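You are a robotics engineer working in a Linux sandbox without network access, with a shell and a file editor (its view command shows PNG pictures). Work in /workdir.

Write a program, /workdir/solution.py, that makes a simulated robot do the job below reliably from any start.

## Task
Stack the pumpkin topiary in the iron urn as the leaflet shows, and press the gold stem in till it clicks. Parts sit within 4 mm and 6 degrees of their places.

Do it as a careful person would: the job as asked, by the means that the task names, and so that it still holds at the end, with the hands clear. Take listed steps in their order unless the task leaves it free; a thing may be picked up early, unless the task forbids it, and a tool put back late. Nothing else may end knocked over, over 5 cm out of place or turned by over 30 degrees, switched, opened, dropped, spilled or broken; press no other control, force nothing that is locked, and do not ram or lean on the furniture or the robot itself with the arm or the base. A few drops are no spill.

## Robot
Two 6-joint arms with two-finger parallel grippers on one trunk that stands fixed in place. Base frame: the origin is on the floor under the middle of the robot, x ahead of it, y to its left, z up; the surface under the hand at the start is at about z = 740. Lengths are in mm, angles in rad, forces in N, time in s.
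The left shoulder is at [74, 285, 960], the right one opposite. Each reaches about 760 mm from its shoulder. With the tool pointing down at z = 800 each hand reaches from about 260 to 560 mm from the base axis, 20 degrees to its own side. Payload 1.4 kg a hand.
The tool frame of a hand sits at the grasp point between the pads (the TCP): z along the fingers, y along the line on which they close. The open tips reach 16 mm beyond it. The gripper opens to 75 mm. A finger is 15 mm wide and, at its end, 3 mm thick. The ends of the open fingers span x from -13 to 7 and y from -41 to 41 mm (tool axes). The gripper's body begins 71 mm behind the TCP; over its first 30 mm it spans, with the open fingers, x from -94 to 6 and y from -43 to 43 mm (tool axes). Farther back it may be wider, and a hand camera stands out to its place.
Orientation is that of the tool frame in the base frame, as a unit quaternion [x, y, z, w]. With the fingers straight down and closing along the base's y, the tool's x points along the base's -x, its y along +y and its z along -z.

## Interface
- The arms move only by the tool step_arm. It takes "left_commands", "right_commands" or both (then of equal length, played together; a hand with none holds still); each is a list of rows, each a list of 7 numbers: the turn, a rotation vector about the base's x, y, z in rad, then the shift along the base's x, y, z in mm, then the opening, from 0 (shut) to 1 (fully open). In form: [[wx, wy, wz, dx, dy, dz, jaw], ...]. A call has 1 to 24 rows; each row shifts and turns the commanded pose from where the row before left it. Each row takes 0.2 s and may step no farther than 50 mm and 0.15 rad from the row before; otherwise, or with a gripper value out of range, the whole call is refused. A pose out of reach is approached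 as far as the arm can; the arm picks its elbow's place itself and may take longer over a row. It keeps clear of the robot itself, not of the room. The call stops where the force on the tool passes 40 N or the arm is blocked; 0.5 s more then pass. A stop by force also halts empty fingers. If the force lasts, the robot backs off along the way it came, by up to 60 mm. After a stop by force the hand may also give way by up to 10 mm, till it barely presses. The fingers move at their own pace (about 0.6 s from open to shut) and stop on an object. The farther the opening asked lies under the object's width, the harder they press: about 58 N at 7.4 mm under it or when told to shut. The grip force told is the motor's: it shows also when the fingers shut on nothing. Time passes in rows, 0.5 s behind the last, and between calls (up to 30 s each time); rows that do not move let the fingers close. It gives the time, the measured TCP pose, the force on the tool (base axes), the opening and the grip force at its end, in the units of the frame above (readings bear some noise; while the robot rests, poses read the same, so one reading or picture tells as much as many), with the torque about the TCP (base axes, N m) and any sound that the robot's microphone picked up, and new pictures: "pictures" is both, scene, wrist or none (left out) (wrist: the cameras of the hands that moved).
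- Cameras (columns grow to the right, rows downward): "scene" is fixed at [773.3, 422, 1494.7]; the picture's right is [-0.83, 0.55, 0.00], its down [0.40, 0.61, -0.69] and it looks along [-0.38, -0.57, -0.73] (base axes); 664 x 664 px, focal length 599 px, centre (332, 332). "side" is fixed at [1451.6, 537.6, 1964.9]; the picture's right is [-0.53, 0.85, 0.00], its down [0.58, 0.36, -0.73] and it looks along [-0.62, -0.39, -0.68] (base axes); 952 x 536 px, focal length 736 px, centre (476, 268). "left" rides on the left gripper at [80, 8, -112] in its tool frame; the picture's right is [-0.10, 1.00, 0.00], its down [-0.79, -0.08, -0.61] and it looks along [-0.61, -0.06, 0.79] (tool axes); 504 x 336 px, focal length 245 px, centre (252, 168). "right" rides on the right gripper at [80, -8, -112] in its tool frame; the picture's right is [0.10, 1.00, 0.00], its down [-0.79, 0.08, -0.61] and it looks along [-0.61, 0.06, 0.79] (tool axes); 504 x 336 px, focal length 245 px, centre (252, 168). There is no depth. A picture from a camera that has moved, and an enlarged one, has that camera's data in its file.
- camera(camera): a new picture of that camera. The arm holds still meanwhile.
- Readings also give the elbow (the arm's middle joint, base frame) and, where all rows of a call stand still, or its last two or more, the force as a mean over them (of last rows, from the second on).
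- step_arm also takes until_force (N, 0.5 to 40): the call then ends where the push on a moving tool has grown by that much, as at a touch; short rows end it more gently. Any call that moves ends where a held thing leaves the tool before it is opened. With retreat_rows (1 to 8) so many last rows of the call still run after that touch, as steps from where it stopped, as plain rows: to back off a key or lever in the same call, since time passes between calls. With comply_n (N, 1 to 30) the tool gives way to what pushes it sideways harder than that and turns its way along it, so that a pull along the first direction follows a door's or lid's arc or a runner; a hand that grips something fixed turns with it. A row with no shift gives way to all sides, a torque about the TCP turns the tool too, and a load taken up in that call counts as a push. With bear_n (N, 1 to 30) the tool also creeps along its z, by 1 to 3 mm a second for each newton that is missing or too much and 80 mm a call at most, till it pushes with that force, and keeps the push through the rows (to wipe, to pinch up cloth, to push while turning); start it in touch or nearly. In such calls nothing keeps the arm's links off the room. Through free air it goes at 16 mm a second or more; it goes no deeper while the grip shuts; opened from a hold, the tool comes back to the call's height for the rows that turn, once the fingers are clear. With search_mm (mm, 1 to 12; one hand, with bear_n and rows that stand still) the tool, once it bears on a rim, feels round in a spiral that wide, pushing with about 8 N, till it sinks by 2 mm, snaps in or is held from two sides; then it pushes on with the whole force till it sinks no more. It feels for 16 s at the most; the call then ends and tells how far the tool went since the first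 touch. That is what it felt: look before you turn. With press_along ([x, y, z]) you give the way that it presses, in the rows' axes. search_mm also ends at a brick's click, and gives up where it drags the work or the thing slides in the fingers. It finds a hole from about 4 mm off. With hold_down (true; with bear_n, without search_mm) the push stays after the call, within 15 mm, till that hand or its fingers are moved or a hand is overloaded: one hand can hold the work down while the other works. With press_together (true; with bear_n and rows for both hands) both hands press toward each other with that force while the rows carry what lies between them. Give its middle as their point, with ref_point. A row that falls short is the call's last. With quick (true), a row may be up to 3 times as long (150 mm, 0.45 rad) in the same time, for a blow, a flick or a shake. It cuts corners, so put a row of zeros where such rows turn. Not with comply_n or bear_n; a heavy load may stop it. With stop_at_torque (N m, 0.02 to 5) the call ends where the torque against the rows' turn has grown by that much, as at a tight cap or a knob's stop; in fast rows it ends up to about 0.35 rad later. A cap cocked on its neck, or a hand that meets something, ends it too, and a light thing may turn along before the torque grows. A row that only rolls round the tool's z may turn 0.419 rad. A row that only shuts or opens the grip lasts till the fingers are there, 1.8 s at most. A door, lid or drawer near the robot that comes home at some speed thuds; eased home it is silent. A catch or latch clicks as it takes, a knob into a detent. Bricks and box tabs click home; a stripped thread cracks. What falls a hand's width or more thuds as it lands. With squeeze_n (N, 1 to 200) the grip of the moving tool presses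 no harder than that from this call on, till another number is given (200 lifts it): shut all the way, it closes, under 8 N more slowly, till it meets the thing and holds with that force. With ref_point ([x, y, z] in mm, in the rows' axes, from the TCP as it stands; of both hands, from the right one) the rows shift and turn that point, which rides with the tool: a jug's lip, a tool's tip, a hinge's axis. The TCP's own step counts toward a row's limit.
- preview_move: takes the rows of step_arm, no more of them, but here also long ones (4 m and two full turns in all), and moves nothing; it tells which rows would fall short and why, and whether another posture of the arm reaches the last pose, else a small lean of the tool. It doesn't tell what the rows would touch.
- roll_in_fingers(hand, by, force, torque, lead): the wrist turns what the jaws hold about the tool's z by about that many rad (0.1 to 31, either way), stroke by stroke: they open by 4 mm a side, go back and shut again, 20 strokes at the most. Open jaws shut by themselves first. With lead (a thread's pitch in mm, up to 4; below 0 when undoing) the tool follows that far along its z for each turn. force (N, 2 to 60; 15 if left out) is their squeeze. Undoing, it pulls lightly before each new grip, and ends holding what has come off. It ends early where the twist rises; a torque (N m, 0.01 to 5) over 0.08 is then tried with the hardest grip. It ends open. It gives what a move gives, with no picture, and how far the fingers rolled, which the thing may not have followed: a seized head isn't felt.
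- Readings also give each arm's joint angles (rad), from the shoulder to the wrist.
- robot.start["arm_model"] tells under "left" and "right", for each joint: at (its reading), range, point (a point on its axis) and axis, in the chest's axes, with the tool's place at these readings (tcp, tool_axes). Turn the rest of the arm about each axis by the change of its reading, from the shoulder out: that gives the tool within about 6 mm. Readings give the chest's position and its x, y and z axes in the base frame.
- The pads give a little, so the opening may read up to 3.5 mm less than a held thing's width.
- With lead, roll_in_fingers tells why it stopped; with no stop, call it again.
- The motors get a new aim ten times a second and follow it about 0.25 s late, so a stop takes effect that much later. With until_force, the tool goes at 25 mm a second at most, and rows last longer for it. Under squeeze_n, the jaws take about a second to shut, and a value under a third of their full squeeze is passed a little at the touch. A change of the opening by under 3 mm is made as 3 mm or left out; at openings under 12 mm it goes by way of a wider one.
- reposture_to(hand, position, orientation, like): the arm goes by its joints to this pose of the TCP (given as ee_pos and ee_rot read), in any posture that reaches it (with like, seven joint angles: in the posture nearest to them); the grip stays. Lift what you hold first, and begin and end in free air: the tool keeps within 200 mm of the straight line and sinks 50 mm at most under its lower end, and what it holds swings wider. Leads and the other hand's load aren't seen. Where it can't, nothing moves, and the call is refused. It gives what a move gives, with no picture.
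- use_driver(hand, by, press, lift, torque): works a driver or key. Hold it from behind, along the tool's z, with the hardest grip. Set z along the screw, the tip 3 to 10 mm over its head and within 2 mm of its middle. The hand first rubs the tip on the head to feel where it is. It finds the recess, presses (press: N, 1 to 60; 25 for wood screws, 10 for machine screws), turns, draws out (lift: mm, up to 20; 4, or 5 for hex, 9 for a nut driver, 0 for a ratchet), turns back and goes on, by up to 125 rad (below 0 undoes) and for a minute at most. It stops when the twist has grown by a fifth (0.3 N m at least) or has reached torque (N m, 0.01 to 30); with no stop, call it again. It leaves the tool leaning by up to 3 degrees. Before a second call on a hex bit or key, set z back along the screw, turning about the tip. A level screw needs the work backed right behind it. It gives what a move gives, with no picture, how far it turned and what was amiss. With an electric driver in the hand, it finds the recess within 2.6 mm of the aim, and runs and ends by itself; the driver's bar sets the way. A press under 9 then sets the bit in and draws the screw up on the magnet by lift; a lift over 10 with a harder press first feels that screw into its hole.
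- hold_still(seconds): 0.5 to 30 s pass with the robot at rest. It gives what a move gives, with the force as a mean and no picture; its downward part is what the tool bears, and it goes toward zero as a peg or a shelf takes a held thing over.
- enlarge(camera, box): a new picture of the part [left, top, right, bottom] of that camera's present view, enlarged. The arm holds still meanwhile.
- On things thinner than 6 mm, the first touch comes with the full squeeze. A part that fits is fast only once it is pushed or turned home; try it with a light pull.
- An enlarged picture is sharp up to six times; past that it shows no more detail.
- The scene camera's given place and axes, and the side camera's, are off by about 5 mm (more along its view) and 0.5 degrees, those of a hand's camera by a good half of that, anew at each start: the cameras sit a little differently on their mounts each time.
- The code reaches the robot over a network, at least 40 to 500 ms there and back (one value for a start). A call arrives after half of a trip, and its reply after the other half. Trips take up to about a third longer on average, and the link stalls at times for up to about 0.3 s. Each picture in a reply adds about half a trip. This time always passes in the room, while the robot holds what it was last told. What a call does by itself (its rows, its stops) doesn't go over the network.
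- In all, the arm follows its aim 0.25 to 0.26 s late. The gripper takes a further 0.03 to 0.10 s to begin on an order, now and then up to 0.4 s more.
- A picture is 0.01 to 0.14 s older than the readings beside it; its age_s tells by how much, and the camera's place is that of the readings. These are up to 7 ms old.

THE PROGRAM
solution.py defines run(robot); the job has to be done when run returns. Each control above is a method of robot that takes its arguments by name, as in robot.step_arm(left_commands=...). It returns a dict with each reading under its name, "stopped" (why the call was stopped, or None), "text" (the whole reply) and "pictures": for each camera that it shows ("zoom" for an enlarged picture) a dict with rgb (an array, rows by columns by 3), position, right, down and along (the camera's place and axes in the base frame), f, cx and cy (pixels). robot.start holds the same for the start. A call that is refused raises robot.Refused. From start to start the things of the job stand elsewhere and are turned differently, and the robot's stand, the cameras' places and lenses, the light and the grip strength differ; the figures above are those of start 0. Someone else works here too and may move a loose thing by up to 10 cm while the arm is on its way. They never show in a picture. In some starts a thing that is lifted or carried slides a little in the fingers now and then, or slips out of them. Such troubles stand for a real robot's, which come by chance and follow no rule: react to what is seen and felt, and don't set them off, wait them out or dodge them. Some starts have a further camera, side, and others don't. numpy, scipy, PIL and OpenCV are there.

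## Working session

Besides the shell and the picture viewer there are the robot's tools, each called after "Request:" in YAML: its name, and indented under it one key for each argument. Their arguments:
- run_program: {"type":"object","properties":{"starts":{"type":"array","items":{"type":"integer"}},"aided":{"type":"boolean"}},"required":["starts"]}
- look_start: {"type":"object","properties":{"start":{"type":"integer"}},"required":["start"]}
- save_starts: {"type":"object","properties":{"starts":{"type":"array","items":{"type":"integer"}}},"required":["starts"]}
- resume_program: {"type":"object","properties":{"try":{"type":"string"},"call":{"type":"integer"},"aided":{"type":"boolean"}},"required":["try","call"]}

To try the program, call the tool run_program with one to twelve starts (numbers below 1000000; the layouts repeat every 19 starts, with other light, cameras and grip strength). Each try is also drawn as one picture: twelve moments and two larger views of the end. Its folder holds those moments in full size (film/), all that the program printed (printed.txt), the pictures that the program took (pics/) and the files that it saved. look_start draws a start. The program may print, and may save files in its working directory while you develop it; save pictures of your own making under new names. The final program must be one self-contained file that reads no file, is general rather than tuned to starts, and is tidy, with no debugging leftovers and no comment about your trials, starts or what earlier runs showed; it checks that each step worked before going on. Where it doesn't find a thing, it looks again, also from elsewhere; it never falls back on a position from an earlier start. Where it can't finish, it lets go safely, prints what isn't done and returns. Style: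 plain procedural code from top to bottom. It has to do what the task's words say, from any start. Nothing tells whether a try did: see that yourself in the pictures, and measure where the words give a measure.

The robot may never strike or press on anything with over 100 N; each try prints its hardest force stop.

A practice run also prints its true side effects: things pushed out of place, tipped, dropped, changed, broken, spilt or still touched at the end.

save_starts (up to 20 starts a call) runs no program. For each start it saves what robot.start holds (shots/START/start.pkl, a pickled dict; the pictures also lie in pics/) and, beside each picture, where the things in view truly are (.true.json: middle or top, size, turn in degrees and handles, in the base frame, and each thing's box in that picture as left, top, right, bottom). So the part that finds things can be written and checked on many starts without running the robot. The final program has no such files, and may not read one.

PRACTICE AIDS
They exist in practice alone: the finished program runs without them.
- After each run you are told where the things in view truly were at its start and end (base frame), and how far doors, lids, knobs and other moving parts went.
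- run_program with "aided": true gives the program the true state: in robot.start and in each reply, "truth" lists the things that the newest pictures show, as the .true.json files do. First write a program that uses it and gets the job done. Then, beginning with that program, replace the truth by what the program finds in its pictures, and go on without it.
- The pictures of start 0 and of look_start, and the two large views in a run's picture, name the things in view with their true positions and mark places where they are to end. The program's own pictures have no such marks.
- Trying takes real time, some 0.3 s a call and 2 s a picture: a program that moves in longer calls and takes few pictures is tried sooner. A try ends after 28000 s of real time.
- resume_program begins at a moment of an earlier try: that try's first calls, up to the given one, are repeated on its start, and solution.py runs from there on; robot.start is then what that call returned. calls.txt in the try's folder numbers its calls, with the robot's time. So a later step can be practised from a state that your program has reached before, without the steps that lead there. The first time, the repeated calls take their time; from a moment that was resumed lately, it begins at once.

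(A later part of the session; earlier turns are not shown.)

```bash
cd /workdir; mkdir -p dev v; cat > dev/ls.py <<'E'
import pickle,json,glob,numpy as np
for s in range(19):
    d=pickle.load(open(f'shots/{s}/start.pkl','rb'))
    th={}
    for f in sorted(glob.glob(f'shots/{s}/pics/*.true.json')):
        for t in json.load(open(f))['things']:
            th[(t['name'],tuple(t['centre']))]=t
    sc=d['pictures']['scene']
    print('==',s,list(d['pictures']),'L',d['left_ee_pos'],'R',d['right_ee_pos'],'chest',d['chest position'],'scene',sc['position'],sc['along'],sc['f'],sc['rgb'].shape, d['pictures']['left']['f'],d['pictures']['left']['rgb'].shape)
    for k,t in sorted(th.items()):
        print('   ',t['name'][:16].ljust(16),t['centre'],t['size'],t['yaw'],t['tilt'],t['foot_top_z'])
E
python3 dev/ls.py; python3 -c "
import cv2,scipy,numpy,PIL;print(cv2.__version__,scipy.__version__,numpy.__version__)"
```

```text
== 0 ['scene', 'right', 'left', 'side'] L [271.5, 21.7, 1004.4] R [305.9, -299.1, 1001.7] chest [-0.0, 0.0, 960.1] scene [ 773.3  422.  1494.7] [-0.3777 -0.5728 -0.7275] 598.6 (664, 664, 3) 244.9 (336, 504, 3)
    brown leaf colla [538.0, -263.0, 747.0] [94.0, 81.0, 14.0] 68.0 0 [740.0, 754.0]
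    dowel            [171.0, -239.0, 769.0] [10.0, 10.0, 47.0] -126.0 0 [746.0, 793.0]
    dowel            [203.0, -195.0, 769.0] [10.0, 10.0, 47.0] -126.0 0 [746.0, 793.0]
    dowel            [236.0, -150.0, 769.0] [10.0, 10.0, 47.0] -126.0 0 [746.0, 793.0]
    dowel holder     [203.0, -195.0, 751.0] [160.0, 50.0, 22.0] -126.0 0 [740.0, 762.0]
    gold stem        [348.0, -291.0, 748.0] [24.0, 20.0, 49.0] 70.0 106 [726.0, 769.0]
    iron topiary urn [346.0, -91.0, 789.0] [100.0, 100.0, 98.0] -66.0 0 [740.0, 838.0]
    large orange sta [398.0, -390.0, 766.0] [65.0, 65.0, 52.0] -157.0 0 [740.0, 792.0]
    medium white sta [419.0, -184.0, 763.0] [55.0, 55.0, 46.0] 116.0 0 [740.0, 786.0]
    red leaf collar  [522.0, 20.0, 747.0] [118.0, 102.0, 14.0] -96.0 0 [740.0, 754.0]
    small green stac [254.0, -403.0, 760.0] [46.0, 46.0, 40.0] 153.0 0 [740.0, 780.0]
    stem rest        [163.0, -417.0, 748.0] [40.0, 40.0, 16.0] -135.0 0 [740.0, 756.0]
    yellow leaf coll [667.0, -90.0, 747.0] [106.0, 92.0, 14.0] -159.0 0 [740.0, 754.0]
== 1 ['scene', 'right', 'left', 'side'] L [295.9, 151.9, 1002.4] R [276.2, -442.3, 1000.1] chest [0.0, -0.1, 959.9] scene [ 177.6 -442.1 1742.8] [ 0.278   0.4463 -0.8506] 784.5 (664, 664, 3) 244.9 (336, 504, 3)
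    brown leaf colla [476.0, 241.0, 747.0] [94.0, 81.0, 14.0] 49.0 0 [740.0, 754.0]
    dowel            [396.0, -149.0, 769.0] [10.0, 10.0, 47.0] -75.0 0 [746.0, 793.0]
    dowel            [410.0, -203.0, 769.0] [10.0, 10.0, 47.0] -75.0 0 [746.0, 793.0]
    dowel            [424.0, -256.0, 769.0] [10.0, 10.0, 47.0] -75.0 0 [746.0, 793.0]
    dowel holder     [410.0, -203.0, 751.0] [160.0, 50.0, 22.0] -75.0 0 [740.0, 762.0]
    gold stem        [565.0, -29.0, 748.0] [24.0, 20.0, 49.0] 161.0 105 [727.0, 769.0]
    iron topiary urn [424.0, 82.0, 789.0] [100.0, 100.0, 98.0] 126.0 0 [740.0, 838.0]
    large orange sta [610.0, -151.0, 766.0] [65.0, 65.0, 52.0] -116.0 0 [740.0, 792.0]
    medium white sta [543.0, 71.0, 763.0] [55.0, 55.0, 46.0] -81.0 0 [740.0, 786.0]
    red leaf collar  [657.0, 86.0, 747.0] [118.0, 102.0, 14.0] 108.0 0 [740.0, 754.0]
    small green stac [502.0, -91.0, 760.0] [46.0, 46.0, 40.0] 175.0 0 [740.0, 780.0]
    stem rest        [510.0, -280.0, 748.0] [40.0, 40.0, 16.0] -90.0 0 [740.0, 756.0]
    yellow leaf coll [559.0, 431.0, 747.0] [106.0, 92.0, 14.0] 139.0 0 [740.0, 754.0]
== 2 ['scene', 'right', 'left', 'side'] L [305.3, 133.1, 1003.2] R [275.3, -450.0, 1001.8] chest [0.2, -0.1, 960.0] scene [ 594.  -523.4 1760.3] [-0.1258  0.5136 -0.8488] 776.8 (664, 664, 3) 244.9 (336, 504, 3)
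    brown leaf colla [577.0, 371.0, 747.0] [94.0, 81.0, 14.0] -55.0 0 [740.0, 754.0]
    dowel            [412.0, -186.0, 769.0] [10.0, 10.0, 47.0] -96.0 0 [746.0, 793.0]
    dowel            [417.0, -132.0, 769.0] [10.0, 10.0, 47.0] -96.0 0 [746.0, 793.0]
    dowel            [423.0, -77.0, 769.0] [10.0, 10.0, 47.0] -96.0 0 [746.0, 793.0]
    dowel holder     [417.0, -132.0, 751.0] [160.0, 50.0, 22.0] -96.0 0 [740.0, 762.0]
    gold stem        [455.0, -299.0, 748.0] [24.0, 20.0, 49.0] -163.0 106 [726.0, 769.0]
    iron topiary urn [406.0, 93.0, 789.0] [100.0, 100.0, 98.0] 145.0 0 [740.0, 838.0]
    large orange sta [587.0, -74.0, 766.0] [65.0, 65.0, 52.0] -82.0 0 [740.0, 792.0]
    medium white sta [497.0, -148.0, 763.0] [55.0, 55.0, 46.0] 91.0 0 [740.0, 786.0]
    red leaf collar  [427.0, 260.0, 747.0] [118.0, 102.0, 14.0] -177.0 0 [740.0, 754.0]
    small green stac [638.0, -161.0, 760.0] [46.0, 46.0, 40.0] -108.0 0 [740.0, 780.0]
    stem rest        [510.0, -230.0, 748.0] [40.0, 40.0, 16.0] -90.0 0 [740.0, 756.0]
    yellow leaf coll [577.0, 507.0, 747.0] [106.0, 92.0, 14.0] 90.0 0 [740.0, 754.0]
== 3 ['scene', 'right', 'left', 'side'] L [304.3, 135.7, 1003.0] R [287.5, -167.7, 1002.8] chest [-0.1, -0.1, 959.9] scene [ 772.2  612.5 1623.2] [-0.2385 -0.4864 -0.8405] 689.6 (664, 664, 3) 244.9 (336, 504, 3)
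    brown leaf colla [541.0, 243.0, 747.0] [94.0, 81.0, 14.0] 15.0 0 [740.0, 754.0]
    dowel            [394.0, -256.0, 769.0] [10.0, 10.0, 47.0] -90.0 0 [746.0, 793.0]
    dowel            [394.0, -201.0, 769.0] [10.0, 10.0, 47.0] -90.0 0 [746.0, 793.0]
    dowel            [394.0, -146.0, 769.0] [10.0, 10.0, 47.0] -90.0 0 [746.0, 793.0]
    dowel holder     [394.0, -201.0, 751.0] [160.0, 50.0, 22.0] -90.0 0 [740.0, 762.0]
    gold stem        [609.0, -240.0, 748.0] [24.0, 20.0, 49.0] 162.0 106 [726.0, 769.0]
    iron topiary urn [632.0, 3.0, 789.0] [100.0, 100.0, 98.0] -2.0 0 [740.0, 838.0]
    large orange sta [497.0, -224.0, 766.0] [65.0, 65.0, 52.0] -82.0 0 [740.0, 792.0]
    medium white sta [448.0, -67.0, 763.0] [55.0, 55.0, 46.0] -167.0 0 [740.0, 786.0]
    red leaf collar  [453.0, 37.0, 747.0] [118.0, 102.0, 14.0] -3.0 0 [740.0, 754.0]
    small green stac [530.0, -93.0, 760.0] [46.0, 46.0, 40.0] -4.0 0 [740.0, 780.0]
    stem rest        [510.0, -330.0, 748.0] [40.0, 40.0, 16.0] -90.0 0 [740.0, 756.0]
    yellow leaf coll [580.0, 405.0, 747.0] [106.0, 92.0, 14.0] 34.0 0 [740.0, 754.0]
== 4 ['scene', 'right', 'left', 'side'] L [306.2, 247.8, 1002.5] R [295.5, -406.7, 1000.4] chest [-0.0, -0.1, 960.2] scene [ 760.8  561.7 1675.3] [-0.3469 -0.3623 -0.8651] 744.4 (664, 664, 3) 244.9 (336, 504, 3)
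    brown leaf colla [532.0, 256.0, 747.0] [94.0, 81.0, 14.0] -49.0 0 [740.0, 754.0]
    dowel            [333.0, -25.0, 769.0] [10.0, 10.0, 47.0] -81.0 0 [746.0, 793.0]
    dowel            [342.0, -80.0, 769.0] [10.0, 10.0, 47.0] -81.0 0 [746.0, 793.0]
    dowel            [350.0, -134.0, 769.0] [10.0, 10.0, 47.0] -81.0 0 [746.0, 793.0]
    dowel holder     [342.0, -80.0, 751.0] [160.0, 50.0, 22.0] -81.0 0 [740.0, 762.0]
    gold stem        [609.0, -50.0, 748.0] [24.0, 20.0, 49.0] 20.0 106 [726.0, 769.0]
    iron topiary urn [317.0, 115.0, 789.0] [100.0, 100.0, 98.0] 155.0 0 [740.0, 838.0]
    large orange sta [482.0, -148.0, 766.0] [65.0, 65.0, 52.0] -75.0 0 [740.0, 792.0]
    medium white sta [549.0, 104.0, 763.0] [55.0, 55.0, 46.0] -57.0 0 [740.0, 786.0]
    red leaf collar  [354.0, 313.0, 747.0] [118.0, 102.0, 14.0] 44.0 0 [740.0, 754.0]
    small green stac [287.0, -214.0, 760.0] [46.0, 46.0, 40.0] 114.0 0 [740.0, 780.0]
    stem rest        [410.0, -230.0, 748.0] [40.0, 40.0, 16.0] -90.0 0 [740.0, 756.0]
    yellow leaf coll [538.0, 411.0, 747.0] [106.0, 92.0, 14.0] -66.0 0 [740.0, 754.0]
== 5 ['scene', 'right', 'left', 'side'] L [320.0, 231.9, 1002.9] R [294.0, -410.2, 1000.9] chest [0.1, 0.1, 960.1] scene [ 517.7  895.2 1441.6] [-0.1657 -0.7256 -0.6679] 700.1 (664, 664, 3) 244.9 (336, 504, 3)
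    brown leaf colla [539.0, 237.0, 747.0] [94.0, 81.0, 14.0] 178.0 0 [740.0, 754.0]
    dowel            [382.0, -202.0, 769.0] [10.0, 10.0, 47.0] -92.0 0 [746.0, 793.0]
    dowel            [384.0, -147.0, 769.0] [10.0, 10.0, 47.0] -92.0 0 [746.0, 793.0]
    dowel            [386.0, -92.0, 769.0] [10.0, 10.0, 47.0] -92.0 0 [746.0, 793.0]
    dowel holder     [384.0, -147.0, 751.0] [160.0, 50.0, 22.0] -92.0 0 [740.0, 762.0]
    gold stem        [489.0, -28.0, 748.0] [24.0, 20.0, 49.0] 87.0 106 [726.0, 769.0]
    iron topiary urn [334.0, 111.0, 789.0] [100.0, 100.0, 98.0] -118.0 0 [740.0, 838.0]
    large orange sta [508.0, -202.0, 766.0] [65.0, 65.0, 52.0] -90.0 0 [740.0, 792.0]
    medium white sta [374.0, -20.0, 763.0] [55.0, 55.0, 46.0] -83.0 0 [740.0, 786.0]
    red leaf collar  [384.0, 423.0, 747.0] [118.0, 102.0, 14.0] -91.0 0 [740.0, 754.0]
    small green stac [565.0, 80.0, 760.0] [46.0, 46.0, 40.0] -156.0 0 [740.0, 780.0]
    stem rest        [410.0, -280.0, 748.0] [40.0, 40.0, 16.0] -90.0 0 [740.0, 756.0]
    yellow leaf coll [560.0, 423.0, 747.0] [106.0, 92.0, 14.0] -47.0 0 [740.0, 754.0]
== 6 ['scene', 'right', 'left', 'side'] L [308.0, 129.0, 1003.3] R [304.1, -138.2, 1003.0] chest [0.0, -0.1, 960.0] scene [ 767.3 -244.3 1695.3] [-0.4132  0.3316 -0.8481] 639.2 (664, 664, 3) 244.9 (336, 504, 3)
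    brown leaf colla [481.0, 275.0, 747.0] [94.0, 81.0, 14.0] -177.0 0 [740.0, 754.0]
    dowel            [350.0, -82.0, 769.0] [10.0, 10.0, 47.0] -88.0 0 [746.0, 793.0]
    dowel            [351.0, -137.0, 769.0] [10.0, 10.0, 47.0] -88.0 0 [746.0, 793.0]
    dowel            [353.0, -192.0, 769.0] [10.0, 10.0, 47.0] -88.0 0 [746.0, 793.0]
    dowel holder     [351.0, -137.0, 751.0] [160.0, 50.0, 22.0] -88.0 0 [740.0, 762.0]
    gold stem        [612.0, -70.0, 748.0] [24.0, 20.0, 49.0] 33.0 105 [727.0, 769.0]
    iron topiary urn [437.0, 42.0, 789.0] [100.0, 100.0, 98.0] 82.0 0 [740.0, 838.0]
    large orange sta [537.0, -166.0, 766.0] [65.0, 65.0, 52.0] -73.0 0 [740.0, 792.0]
    medium white sta [321.0, -275.0, 763.0] [55.0, 55.0, 46.0] 113.0 0 [740.0, 786.0]
    red leaf collar  [324.0, 215.0, 747.0] [118.0, 102.0, 14.0] -118.0 0 [740.0, 754.0]
    small green stac [438.0, -124.0, 760.0] [46.0, 46.0, 40.0] -33.0 0 [740.0, 780.0]
    stem rest        [410.0, -280.0, 748.0] [40.0, 40.0, 16.0] -90.0 0 [740.0, 756.0]
    topiary leaflet  [710.0, 193.0, 873.0] [420.0, 193.0, 265.0] -93.0 0 [740.0, 1005.0]
    yellow leaf coll [417.0, 473.0, 747.0] [106.0, 92.0, 14.0] -19.0 0 [740.0, 754.0]
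== 7 ['scene', 'right', 'left', 'side'] L [283.3, 178.6, 1002.7] R [290.6, -420.5, 1002.2] chest [0.1, 0.1, 960.0] scene [ -34.3 1140.2 1642.3] [ 0.3379 -0.7373 -0.585 ] 901.7 (664, 664, 3) 244.9 (336, 504, 3)
    brown leaf colla [386.0, 286.0, 747.0] [94.0, 81.0, 14.0] -35.0 0 [740.0, 754.0]
    dowel            [390.0, -115.0, 769.0] [10.0, 10.0, 47.0] -73.0 0 [746.0, 793.0]
    dowel            [406.0, -167.0, 769.0] [10.0, 10.0, 47.0] -73.0 0 [746.0, 793.0]
    dowel            [422.0, -220.0, 769.0] [10.0, 10.0, 47.0] -73.0 0 [746.0, 793.0]
    dowel holder     [406.0, -167.0, 751.0] [160.0, 50.0, 22.0] -73.0 0 [740.0, 762.0]
    gold stem        [563.0, -76.0, 748.0] [24.0, 20.0, 49.0] 5.0 106 [726.0, 769.0]
    iron topiary urn [469.0, 87.0, 789.0] [100.0, 100.0, 98.0] 150.0 0 [740.0, 838.0]
    large orange sta [577.0, -284.0, 766.0] [65.0, 65.0, 52.0] -99.0 0 [740.0, 792.0]
    medium white sta [326.0, 18.0, 763.0] [55.0, 55.0, 46.0] -53.0 0 [740.0, 786.0]
    red leaf collar  [593.0, 408.0, 747.0] [118.0, 102.0, 14.0] 56.0 0 [740.0, 754.0]
    small green stac [269.0, -91.0, 760.0] [46.0, 46.0, 40.0] -11.0 0 [740.0, 780.0]
    stem rest        [410.0, -330.0, 748.0] [40.0, 40.0, 16.0] -90.0 0 [740.0, 756.0]
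    yellow leaf coll [392.0, 431.0, 747.0] [106.0, 92.0, 14.0] 160.0 0 [740.0, 754.0]
== 8 ['scene', 'right', 'left', 'side'] L [327.6, 221.3, 1002.7] R [261.4, -82.0, 1003.1] chest [-0.1, 0.0, 959.9] scene [ 189.6 1227.3 1519.9] [ 0.1889 -0.8129 -0.551 ] 912.2 (664, 664, 3) 244.9 (336, 504, 3)
    brown leaf colla [572.0, 295.0, 747.0] [94.0, 81.0, 14.0] -98.0 0 [740.0, 754.0]
    dowel            [324.0, -91.0, 769.0] [10.0, 10.0, 47.0] -80.0 0 [746.0, 793.0]
    dowel            [334.0, -145.0, 769.0] [10.0, 10.0, 47.0] -80.0 0 [746.0, 793.0]
    dowel            [344.0, -199.0, 769.0] [10.0, 10.0, 47.0] -80.0 0 [746.0, 793.0]
    dowel holder     [334.0, -145.0, 751.0] [160.0, 50.0, 22.0] -80.0 0 [740.0, 762.0]
    gold stem        [272.0, -117.0, 748.0] [24.0, 20.0, 49.0] 88.0 105 [727.0, 769.0]
    iron topiary urn [352.0, 31.0, 789.0] [100.0, 100.0, 98.0] 104.0 0 [740.0, 838.0]
    large orange sta [619.0, -150.0, 766.0] [65.0, 65.0, 52.0] -87.0 0 [740.0, 792.0]
    medium white sta [580.0, 88.0, 763.0] [55.0, 55.0, 46.0] -176.0 0 [740.0, 786.0]
    red leaf collar  [389.0, 205.0, 747.0] [118.0, 102.0, 14.0] 67.0 0 [740.0, 754.0]
    small green stac [531.0, 18.0, 760.0] [46.0, 46.0, 40.0] 4.0 0 [740.0, 780.0]
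    stem rest        [410.0, -230.0, 748.0] [40.0, 40.0, 16.0] -90.0 0 [740.0, 756.0]
    yellow leaf coll [359.0, 467.0, 747.0] [106.0, 92.0, 14.0] 40.0 0 [740.0, 754.0]
== 9 ['scene', 'right', 'left', 'side'] L [299.5, 145.7, 1028.5] R [283.1, -433.0, 1000.8] chest [-0.0, -0.0, 959.9] scene [-758.2 1575.2 2082.7] [ 0.513  -0.6665 -0.5409] 912.2 (664, 664, 3) 244.9 (336, 504, 3)
    brown leaf colla [267.0, 150.0, 747.0] [94.0, 81.0, 14.0] 157.0 0 [740.0, 754.0]
    dowel            [222.0, -210.0, 769.0] [10.0, 10.0, 47.0] -115.0 0 [746.0, 793.0]
    dowel            [246.0, -160.0, 769.0] [10.0, 10.0, 47.0] -115.0 0 [746.0, 793.0]
    dowel            [270.0, -110.0, 769.0] [10.0, 10.0, 47.0] -115.0 0 [746.0, 793.0]
    dowel holder     [246.0, -160.0, 751.0] [160.0, 50.0, 22.0] -115.0 0 [740.0, 762.0]
    gold stem        [492.0, -59.0, 748.0] [24.0, 20.0, 49.0] 167.0 105 [727.0, 769.0]
    iron topiary urn [377.0, 9.0, 789.0] [100.0, 100.0, 98.0] 78.0 0 [740.0, 838.0]
    large orange sta [369.0, -195.0, 766.0] [65.0, 65.0, 52.0] -113.0 0 [740.0, 792.0]
    medium white sta [537.0, 87.0, 763.0] [55.0, 55.0, 46.0] -20.0 0 [740.0, 786.0]
    red leaf collar  [281.0, 331.0, 747.0] [118.0, 102.0, 14.0] -37.0 0 [740.0, 754.0]
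    small green stac [409.0, 201.0, 760.0] [46.0, 46.0, 40.0] -155.0 0 [740.0, 780.0]
    stem rest        [360.0, -280.0, 748.0] [40.0, 40.0, 16.0] -90.0 0 [740.0, 756.0]
    yellow leaf coll [508.0, 358.0, 747.0] [106.0, 92.0, 14.0] 150.0 0 [740.0, 754.0]
== 10 ['scene', 'right', 'left', 'side'] L [310.0, 126.3, 1003.2] R [294.6, -155.3, 1002.4] chest [-0.1, -0.1, 960.0] scene [ 698.1 -477.4 1687.5] [-0.2086  0.5263 -0.8243] 712.4 (664, 664, 3) 244.9 (336, 504, 3)
    brown leaf colla [365.0, 348.0, 747.0] [94.0, 81.0, 14.0] 146.0 0 [740.0, 754.0]
    dowel            [328.0, -206.0, 769.0] [10.0, 10.0, 47.0] -74.0 0 [746.0, 793.0]
    dowel            [343.0, -259.0, 769.0] [10.0, 10.0, 47.0] -74.0 0 [746.0, 793.0]
    dowel            [358.0, -312.0, 769.0] [10.0, 10.0, 47.0] -74.0 0 [746.0, 793.0]
    dowel holder     [343.0, -259.0, 751.0] [160.0, 50.0, 22.0] -74.0 0 [740.0, 762.0]
    gold stem        [616.0, -162.0, 748.0] [24.0, 20.0, 49.0] 170.0 106 [726.0, 769.0]
    iron topiary urn [570.0, 2.0, 789.0] [100.0, 100.0, 98.0] -84.0 0 [740.0, 838.0]
    large orange sta [455.0, -180.0, 766.0] [65.0, 65.0, 52.0] -121.0 0 [740.0, 792.0]
    medium white sta [413.0, -47.0, 763.0] [55.0, 55.0, 46.0] 72.0 0 [740.0, 786.0]
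    red leaf collar  [374.0, 153.0, 747.0] [118.0, 102.0, 14.0] -178.0 0 [740.0, 754.0]
    small green stac [605.0, -255.0, 760.0] [46.0, 46.0, 40.0] -102.0 0 [740.0, 780.0]
    stem rest        [460.0, -330.0, 748.0] [40.0, 40.0, 16.0] -90.0 0 [740.0, 756.0]
    yellow leaf coll [651.0, 356.0, 747.0] [106.0, 92.0, 14.0] 74.0 0 [740.0, 754.0]
== 11 ['scene', 'right', 'left', 'side'] L [307.2, 131.4, 1002.7] R [273.7, -445.8, 1000.5] chest [0.0, -0.1, 960.2] scene [ 593.8  726.9 1627.5] [-0.1398 -0.548  -0.8247] 690.8 (664, 664, 3) 244.9 (336, 504, 3)
    brown leaf colla [546.0, 55.0, 747.0] [94.0, 81.0, 14.0] 118.0 0 [740.0, 754.0]
    dowel            [318.0, -38.0, 769.0] [10.0, 10.0, 47.0] -82.0 0 [746.0, 793.0]
    dowel            [325.0, -93.0, 769.0] [10.0, 10.0, 47.0] -82.0 0 [746.0, 793.0]
    dowel            [332.0, -147.0, 769.0] [10.0, 10.0, 47.0] -82.0 0 [746.0, 793.0]
    dowel holder     [325.0, -93.0, 751.0] [160.0, 50.0, 22.0] -82.0 0 [740.0, 762.0]
    gold stem        [672.0, -234.0, 748.0] [24.0, 20.0, 49.0] -137.0 106 [726.0, 769.0]
    iron topiary urn [467.0, 272.0, 789.0] [100.0, 100.0, 98.0] 143.0 0 [740.0, 838.0]
    large orange sta [535.0, -238.0, 766.0] [65.0, 65.0, 52.0] -92.0 0 [740.0, 792.0]
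    medium white sta [507.0, -129.0, 763.0] [55.0, 55.0, 46.0] -59.0 0 [740.0, 786.0]
    red leaf collar  [367.0, 118.0, 747.0] [118.0, 102.0, 14.0] 179.0 0 [740.0, 754.0]
    small green stac [418.0, -207.0, 760.0] [46.0, 46.0, 40.0] 146.0 0 [740.0, 780.0]
    stem rest        [460.0, -280.0, 748.0] [40.0, 40.0, 16.0] -90.0 0 [740.0, 756.0]
    yellow leaf coll [499.0, 449.0, 747.0] [106.0, 92.0, 14.0] 134.0 0 [740.0, 754.0]
== 12 ['scene', 'right', 'left', 'side'] L [319.2, 230.9, 1002.6] R [264.1, -68.5, 1003.1] chest [0.0, -0.1, 960.2] scene [ 732.7  722.8 1521.9] [-0.3109 -0.5633 -0.7655] 721.5 (664, 664, 3) 244.9 (336, 504, 3)
    brown leaf colla [419.0, 275.0, 747.0] [94.0, 81.0, 14.0] 36.0 0 [740.0, 754.0]
    dowel            [246.0, -60.0, 769.0] [10.0, 10.0, 47.0] -61.0 0 [746.0, 793.0]
    dowel            [272.0, -108.0, 769.0] [10.0, 10.0, 47.0] -61.0 0 [746.0, 793.0]
    dowel            [299.0, -156.0, 769.0] [10.0, 10.0, 47.0] -61.0 0 [746.0, 793.0]
    dowel holder     [272.0, -108.0, 751.0] [160.0, 50.0, 22.0] -61.0 0 [740.0, 762.0]
    gold stem        [388.0, -2.0, 748.0] [24.0, 20.0, 49.0] -89.0 106 [726.0, 769.0]
    iron topiary urn [515.0, 83.0, 789.0] [100.0, 100.0, 98.0] 95.0 0 [740.0, 838.0]
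    large orange sta [403.0, -160.0, 766.0] [65.0, 65.0, 52.0] -123.0 0 [740.0, 792.0]
    medium white sta [389.0, 88.0, 763.0] [55.0, 55.0, 46.0] 76.0 0 [740.0, 786.0]
    red leaf collar  [264.0, 197.0, 747.0] [118.0, 102.0, 14.0] 30.0 0 [740.0, 754.0]
    small green stac [286.0, 68.0, 760.0] [46.0, 46.0, 40.0] -116.0 0 [740.0, 780.0]
    stem rest        [360.0, -280.0, 748.0] [40.0, 40.0, 16.0] -90.0 0 [740.0, 756.0]
    yellow leaf coll [472.0, 449.0, 747.0] [106.0, 92.0, 14.0] 113.0 0 [740.0, 754.0]
== 13 ['scene', 'right', 'left', 'side'] L [294.3, 260.0, 1003.4] R [398.2, -299.2, 883.7] chest [-0.0, -0.1, 960.0] scene [ -42.5 -298.8 1771. ] [ 0.3775  0.3878 -0.8409] 821.4 (664, 664, 3) 244.9 (336, 504, 3)
    brown leaf colla [478.0, 227.0, 747.0] [94.0, 81.0, 14.0] -104.0 0 [740.0, 754.0]
    dowel            [296.0, -163.0, 769.0] [10.0, 10.0, 47.0] -108.0 0 [746.0, 793.0]
    dowel            [313.0, -110.0, 769.0] [10.0, 10.0, 47.0] -108.0 0 [746.0, 793.0]
    dowel            [329.0, -58.0, 769.0] [10.0, 10.0, 47.0] -108.0 0 [746.0, 793.0]
    dowel holder     [313.0, -110.0, 751.0] [160.0, 50.0, 22.0] -108.0 0 [740.0, 762.0]
    gold stem        [367.0, 103.0, 748.0] [24.0, 20.0, 49.0] 159.0 105 [727.0, 769.0]
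    iron topiary urn [464.0, 65.0, 789.0] [100.0, 100.0, 98.0] 163.0 0 [740.0, 838.0]
    large orange sta [543.0, -121.0, 766.0] [65.0, 65.0, 52.0] -105.0 0 [740.0, 792.0]
    medium white sta [288.0, 208.0, 763.0] [55.0, 55.0, 46.0] -127.0 0 [740.0, 786.0]
    red leaf collar  [334.0, 564.0, 747.0] [118.0, 102.0, 14.0] 169.0 0 [740.0, 754.0]
    small green stac [501.0, 357.0, 760.0] [46.0, 46.0, 40.0] 15.0 0 [740.0, 780.0]
    stem rest        [410.0, -180.0, 748.0] [40.0, 40.0, 16.0] -90.0 0 [740.0, 756.0]
    yellow leaf coll [584.0, 567.0, 747.0] [106.0, 92.0, 14.0] 153.0 0 [740.0, 754.0]
== 14 ['scene', 'right', 'left', 'side'] L [287.4, 168.8, 1002.8] R [271.2, -454.1, 1001.6] chest [0.0, 0.1, 959.9] scene [ 671.  -577.7 1591.4] [-0.2401  0.6217 -0.7455] 758.4 (664, 664, 3) 244.9 (336, 504, 3)
    brown leaf colla [418.0, 294.0, 747.0] [94.0, 81.0, 14.0] 93.0 0 [740.0, 754.0]
    dowel            [448.0, -154.0, 769.0] [10.0, 10.0, 47.0] -41.0 0 [746.0, 793.0]
    dowel            [489.0, -190.0, 769.0] [10.0, 10.0, 47.0] -41.0 0 [746.0, 793.0]
    dowel            [531.0, -226.0, 769.0] [10.0, 10.0, 47.0] -41.0 0 [746.0, 793.0]
    dowel holder     [489.0, -190.0, 751.0] [160.0, 50.0, 22.0] -41.0 0 [740.0, 762.0]
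    gold stem        [637.0, -17.0, 748.0] [24.0, 20.0, 49.0] 145.0 106 [726.0, 769.0]
    iron topiary urn [407.0, 23.0, 789.0] [100.0, 100.0, 98.0] -61.0 0 [740.0, 838.0]
    large orange sta [744.0, -62.0, 766.0] [65.0, 65.0, 52.0] -69.0 0 [740.0, 792.0]
    medium white sta [585.0, -106.0, 763.0] [55.0, 55.0, 46.0] 174.0 0 [740.0, 786.0]
    red leaf collar  [318.0, 142.0, 747.0] [118.0, 102.0, 14.0] -41.0 0 [740.0, 754.0]
    small green stac [524.0, 101.0, 760.0] [46.0, 46.0, 40.0] -19.0 0 [740.0, 780.0]
    yellow leaf coll [212.0, 410.0, 747.0] [106.0, 92.0, 14.0] 151.0 0 [740.0, 754.0]
== 15 ['scene', 'right', 'left', 'side'] L [317.0, 234.5, 1003.0] R [284.3, -426.1, 1000.7] chest [-0.1, 0.0, 960.1] scene [ 144.7 -473.5 1719. ] [ 0.2742  0.5284 -0.8035] 781.0 (664, 664, 3) 244.9 (336, 504, 3)
    brown leaf colla [621.0, 290.0, 747.0] [94.0, 81.0, 14.0] 8.0 0 [740.0, 754.0]
    dowel            [364.0, -89.0, 769.0] [10.0, 10.0, 47.0] -88.0 0 [746.0, 793.0]
    dowel            [365.0, -144.0, 769.0] [10.0, 10.0, 47.0] -88.0 0 [746.0, 793.0]
    dowel            [367.0, -199.0, 769.0] [10.0, 10.0, 47.0] -88.0 0 [746.0, 793.0]
    dowel holder     [365.0, -144.0, 751.0] [160.0, 50.0, 22.0] -88.0 0 [740.0, 762.0]
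    gold stem        [515.0, 16.0, 748.0] [24.0, 20.0, 49.0] -167.0 105 [727.0, 769.0]
    iron topiary urn [640.0, 107.0, 789.0] [100.0, 100.0, 98.0] -144.0 0 [740.0, 838.0]
    large orange sta [647.0, -180.0, 766.0] [65.0, 65.0, 52.0] -111.0 0 [740.0, 792.0]
    medium white sta [390.0, 8.0, 763.0] [55.0, 55.0, 46.0] 130.0 0 [740.0, 786.0]
    red leaf collar  [390.0, 216.0, 747.0] [118.0, 102.0, 14.0] -98.0 0 [740.0, 754.0]
    small green stac [507.0, 181.0, 760.0] [46.0, 46.0, 40.0] 93.0 0 [740.0, 780.0]
    stem rest        [510.0, -230.0, 748.0] [40.0, 40.0, 16.0] -90.0 0 [740.0, 756.0]
    yellow leaf coll [561.0, 442.0, 747.0] [106.0, 92.0, 14.0] 71.0 0 [740.0, 754.0]
== 16 ['scene', 'right', 'left', 'side'] L [301.0, 143.7, 1003.0] R [261.7, -460.2, 1025.0] chest [-0.1, -0.1, 960.0] scene [ 448.4 1027.  1788.1] [ 0.0084 -0.6976 -0.7164] 912.2 (664, 664, 3) 244.9 (336, 504, 3)
    brown leaf colla [649.0, 149.0, 747.0] [94.0, 81.0, 14.0] -29.0 0 [740.0, 754.0]
    dowel            [392.0, -243.0, 769.0] [10.0, 10.0, 47.0] -103.0 0 [746.0, 793.0]
    dowel            [404.0, -189.0, 769.0] [10.0, 10.0, 47.0] -103.0 0 [746.0, 793.0]
    dowel            [417.0, -135.0, 769.0] [10.0, 10.0, 47.0] -103.0 0 [746.0, 793.0]
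    dowel holder     [404.0, -189.0, 751.0] [160.0, 50.0, 22.0] -103.0 0 [740.0, 762.0]
    gold stem        [464.0, -361.0, 748.0] [24.0, 20.0, 49.0] 90.0 106 [726.0, 769.0]
    iron topiary urn [481.0, -14.0, 789.0] [100.0, 100.0, 98.0] 121.0 0 [740.0, 838.0]
    large orange sta [672.0, -109.0, 766.0] [65.0, 65.0, 52.0] -97.0 0 [740.0, 792.0]
    medium white sta [455.0, 119.0, 763.0] [55.0, 55.0, 46.0] 169.0 0 [740.0, 786.0]
    red leaf collar  [428.0, 314.0, 747.0] [118.0, 102.0, 14.0] -103.0 0 [740.0, 754.0]
    small green stac [647.0, 40.0, 760.0] [46.0, 46.0, 40.0] 24.0 0 [740.0, 780.0]
    stem rest        [510.0, -280.0, 748.0] [40.0, 40.0, 16.0] -90.0 0 [740.0, 756.0]
    yellow leaf coll [660.0, 364.0, 747.0] [106.0, 92.0, 14.0] -157.0 0 [740.0, 754.0]
== 17 ['scene', 'right', 'left', 'side'] L [304.6, 134.3, 1002.4] R [310.7, -122.4, 1002.9] chest [-0.2, 0.0, 960.1] scene [  21.8  818.8 1533.8] [ 0.3651 -0.6818 -0.6339] 621.4 (664, 664, 3) 244.9 (336, 504, 3)
    brown leaf colla [341.0, 100.0, 747.0] [94.0, 81.0, 14.0] -167.0 0 [740.0, 754.0]
    dowel            [280.0, -244.0, 769.0] [10.0, 10.0, 47.0] -106.0 0 [746.0, 793.0]
    dowel            [294.0, -191.0, 769.0] [10.0, 10.0, 47.0] -106.0 0 [746.0, 793.0]
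    dowel            [309.0, -139.0, 769.0] [10.0, 10.0, 47.0] -106.0 0 [746.0, 793.0]
    dowel holder     [294.0, -191.0, 751.0] [160.0, 50.0, 22.0] -106.0 0 [740.0, 762.0]
    gold stem        [443.0, 63.0, 748.0] [24.0, 20.0, 49.0] -7.0 106 [726.0, 769.0]
    iron topiary urn [559.0, 27.0, 789.0] [100.0, 100.0, 98.0] -79.0 0 [740.0, 838.0]
    large orange sta [483.0, -193.0, 766.0] [65.0, 65.0, 52.0] -98.0 0 [740.0, 792.0]
    medium white sta [274.0, -9.0, 763.0] [55.0, 55.0, 46.0] -167.0 0 [740.0, 786.0]
    red leaf collar  [484.0, 264.0, 747.0] [118.0, 102.0, 14.0] -103.0 0 [740.0, 754.0]
    small green stac [422.0, -24.0, 760.0] [46.0, 46.0, 40.0] -176.0 0 [740.0, 780.0]
    stem rest        [410.0, -280.0, 748.0] [40.0, 40.0, 16.0] -90.0 0 [740.0, 756.0]
    yellow leaf coll [562.0, 480.0, 747.0] [106.0, 92.0, 14.0] 176.0 0 [740.0, 754.0]
== 18 ['scene', 'right', 'left', 'side'] L [341.4, 245.5, 1003.4] R [297.3, -402.6, 1000.3] chest [-0.1, -0.0, 960.0] scene [ 308.3  921.9 1572.1] [ 0.1702 -0.6863 -0.7071] 743.6 (664, 664, 3) 244.9 (336, 504, 3)
    brown leaf colla [628.0, 152.0, 747.0] [94.0, 81.0, 14.0] 144.0 0 [740.0, 754.0]
    dowel            [318.0, -104.0, 769.0] [10.0, 10.0, 47.0] -92.0 0 [746.0, 793.0]
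    dowel            [320.0, -49.0, 769.0] [10.0, 10.0, 47.0] -92.0 0 [746.0, 793.0]
    dowel            [322.0, 6.0, 769.0] [10.0, 10.0, 47.0] -92.0 0 [746.0, 793.0]
    dowel holder     [320.0, -49.0, 751.0] [160.0, 50.0, 22.0] -92.0 0 [740.0, 762.0]
    gold stem        [397.0, 189.0, 748.0] [24.0, 20.0, 49.0] 158.0 106 [726.0, 769.0]
    iron topiary urn [483.0, 184.0, 789.0] [100.0, 100.0, 98.0] -82.0 0 [740.0, 838.0]
    large orange sta [547.0, -159.0, 766.0] [65.0, 65.0, 52.0] -88.0 0 [740.0, 792.0]
    medium white sta [634.0, -149.0, 763.0] [55.0, 55.0, 46.0] 100.0 0 [740.0, 786.0]
    red leaf collar  [421.0, 424.0, 747.0] [118.0, 102.0, 14.0] 29.0 0 [740.0, 754.0]
    small green stac [571.0, -8.0, 760.0] [46.0, 46.0, 40.0] -99.0 0 [740.0, 780.0]
    stem rest        [460.0, -180.0, 748.0] [40.0, 40.0, 16.0] -90.0 0 [740.0, 756.0]
    yellow leaf coll [622.0, 548.0, 747.0] [106.0, 92.0, 14.0] 57.0 0 [740.0, 754.0]
4.12.0 1.16.1 2.3.5
```

```bash
cd /workdir; python3 -c "
import cv2,numpy as np
for k,rng in enumerate([range(0,6),range(6,12),range(12,18)]):
    ims=[cv2.resize(cv2.imread(f'shots/{s}/pics/000_scene.png'),(664,664)) for s in rng]
    cv2.imwrite(f'v/sc{k}.png',np.vstack([np.hstack(ims[:3]),np.hstack(ims[3:])]))
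"
```

```text
(no output)
```

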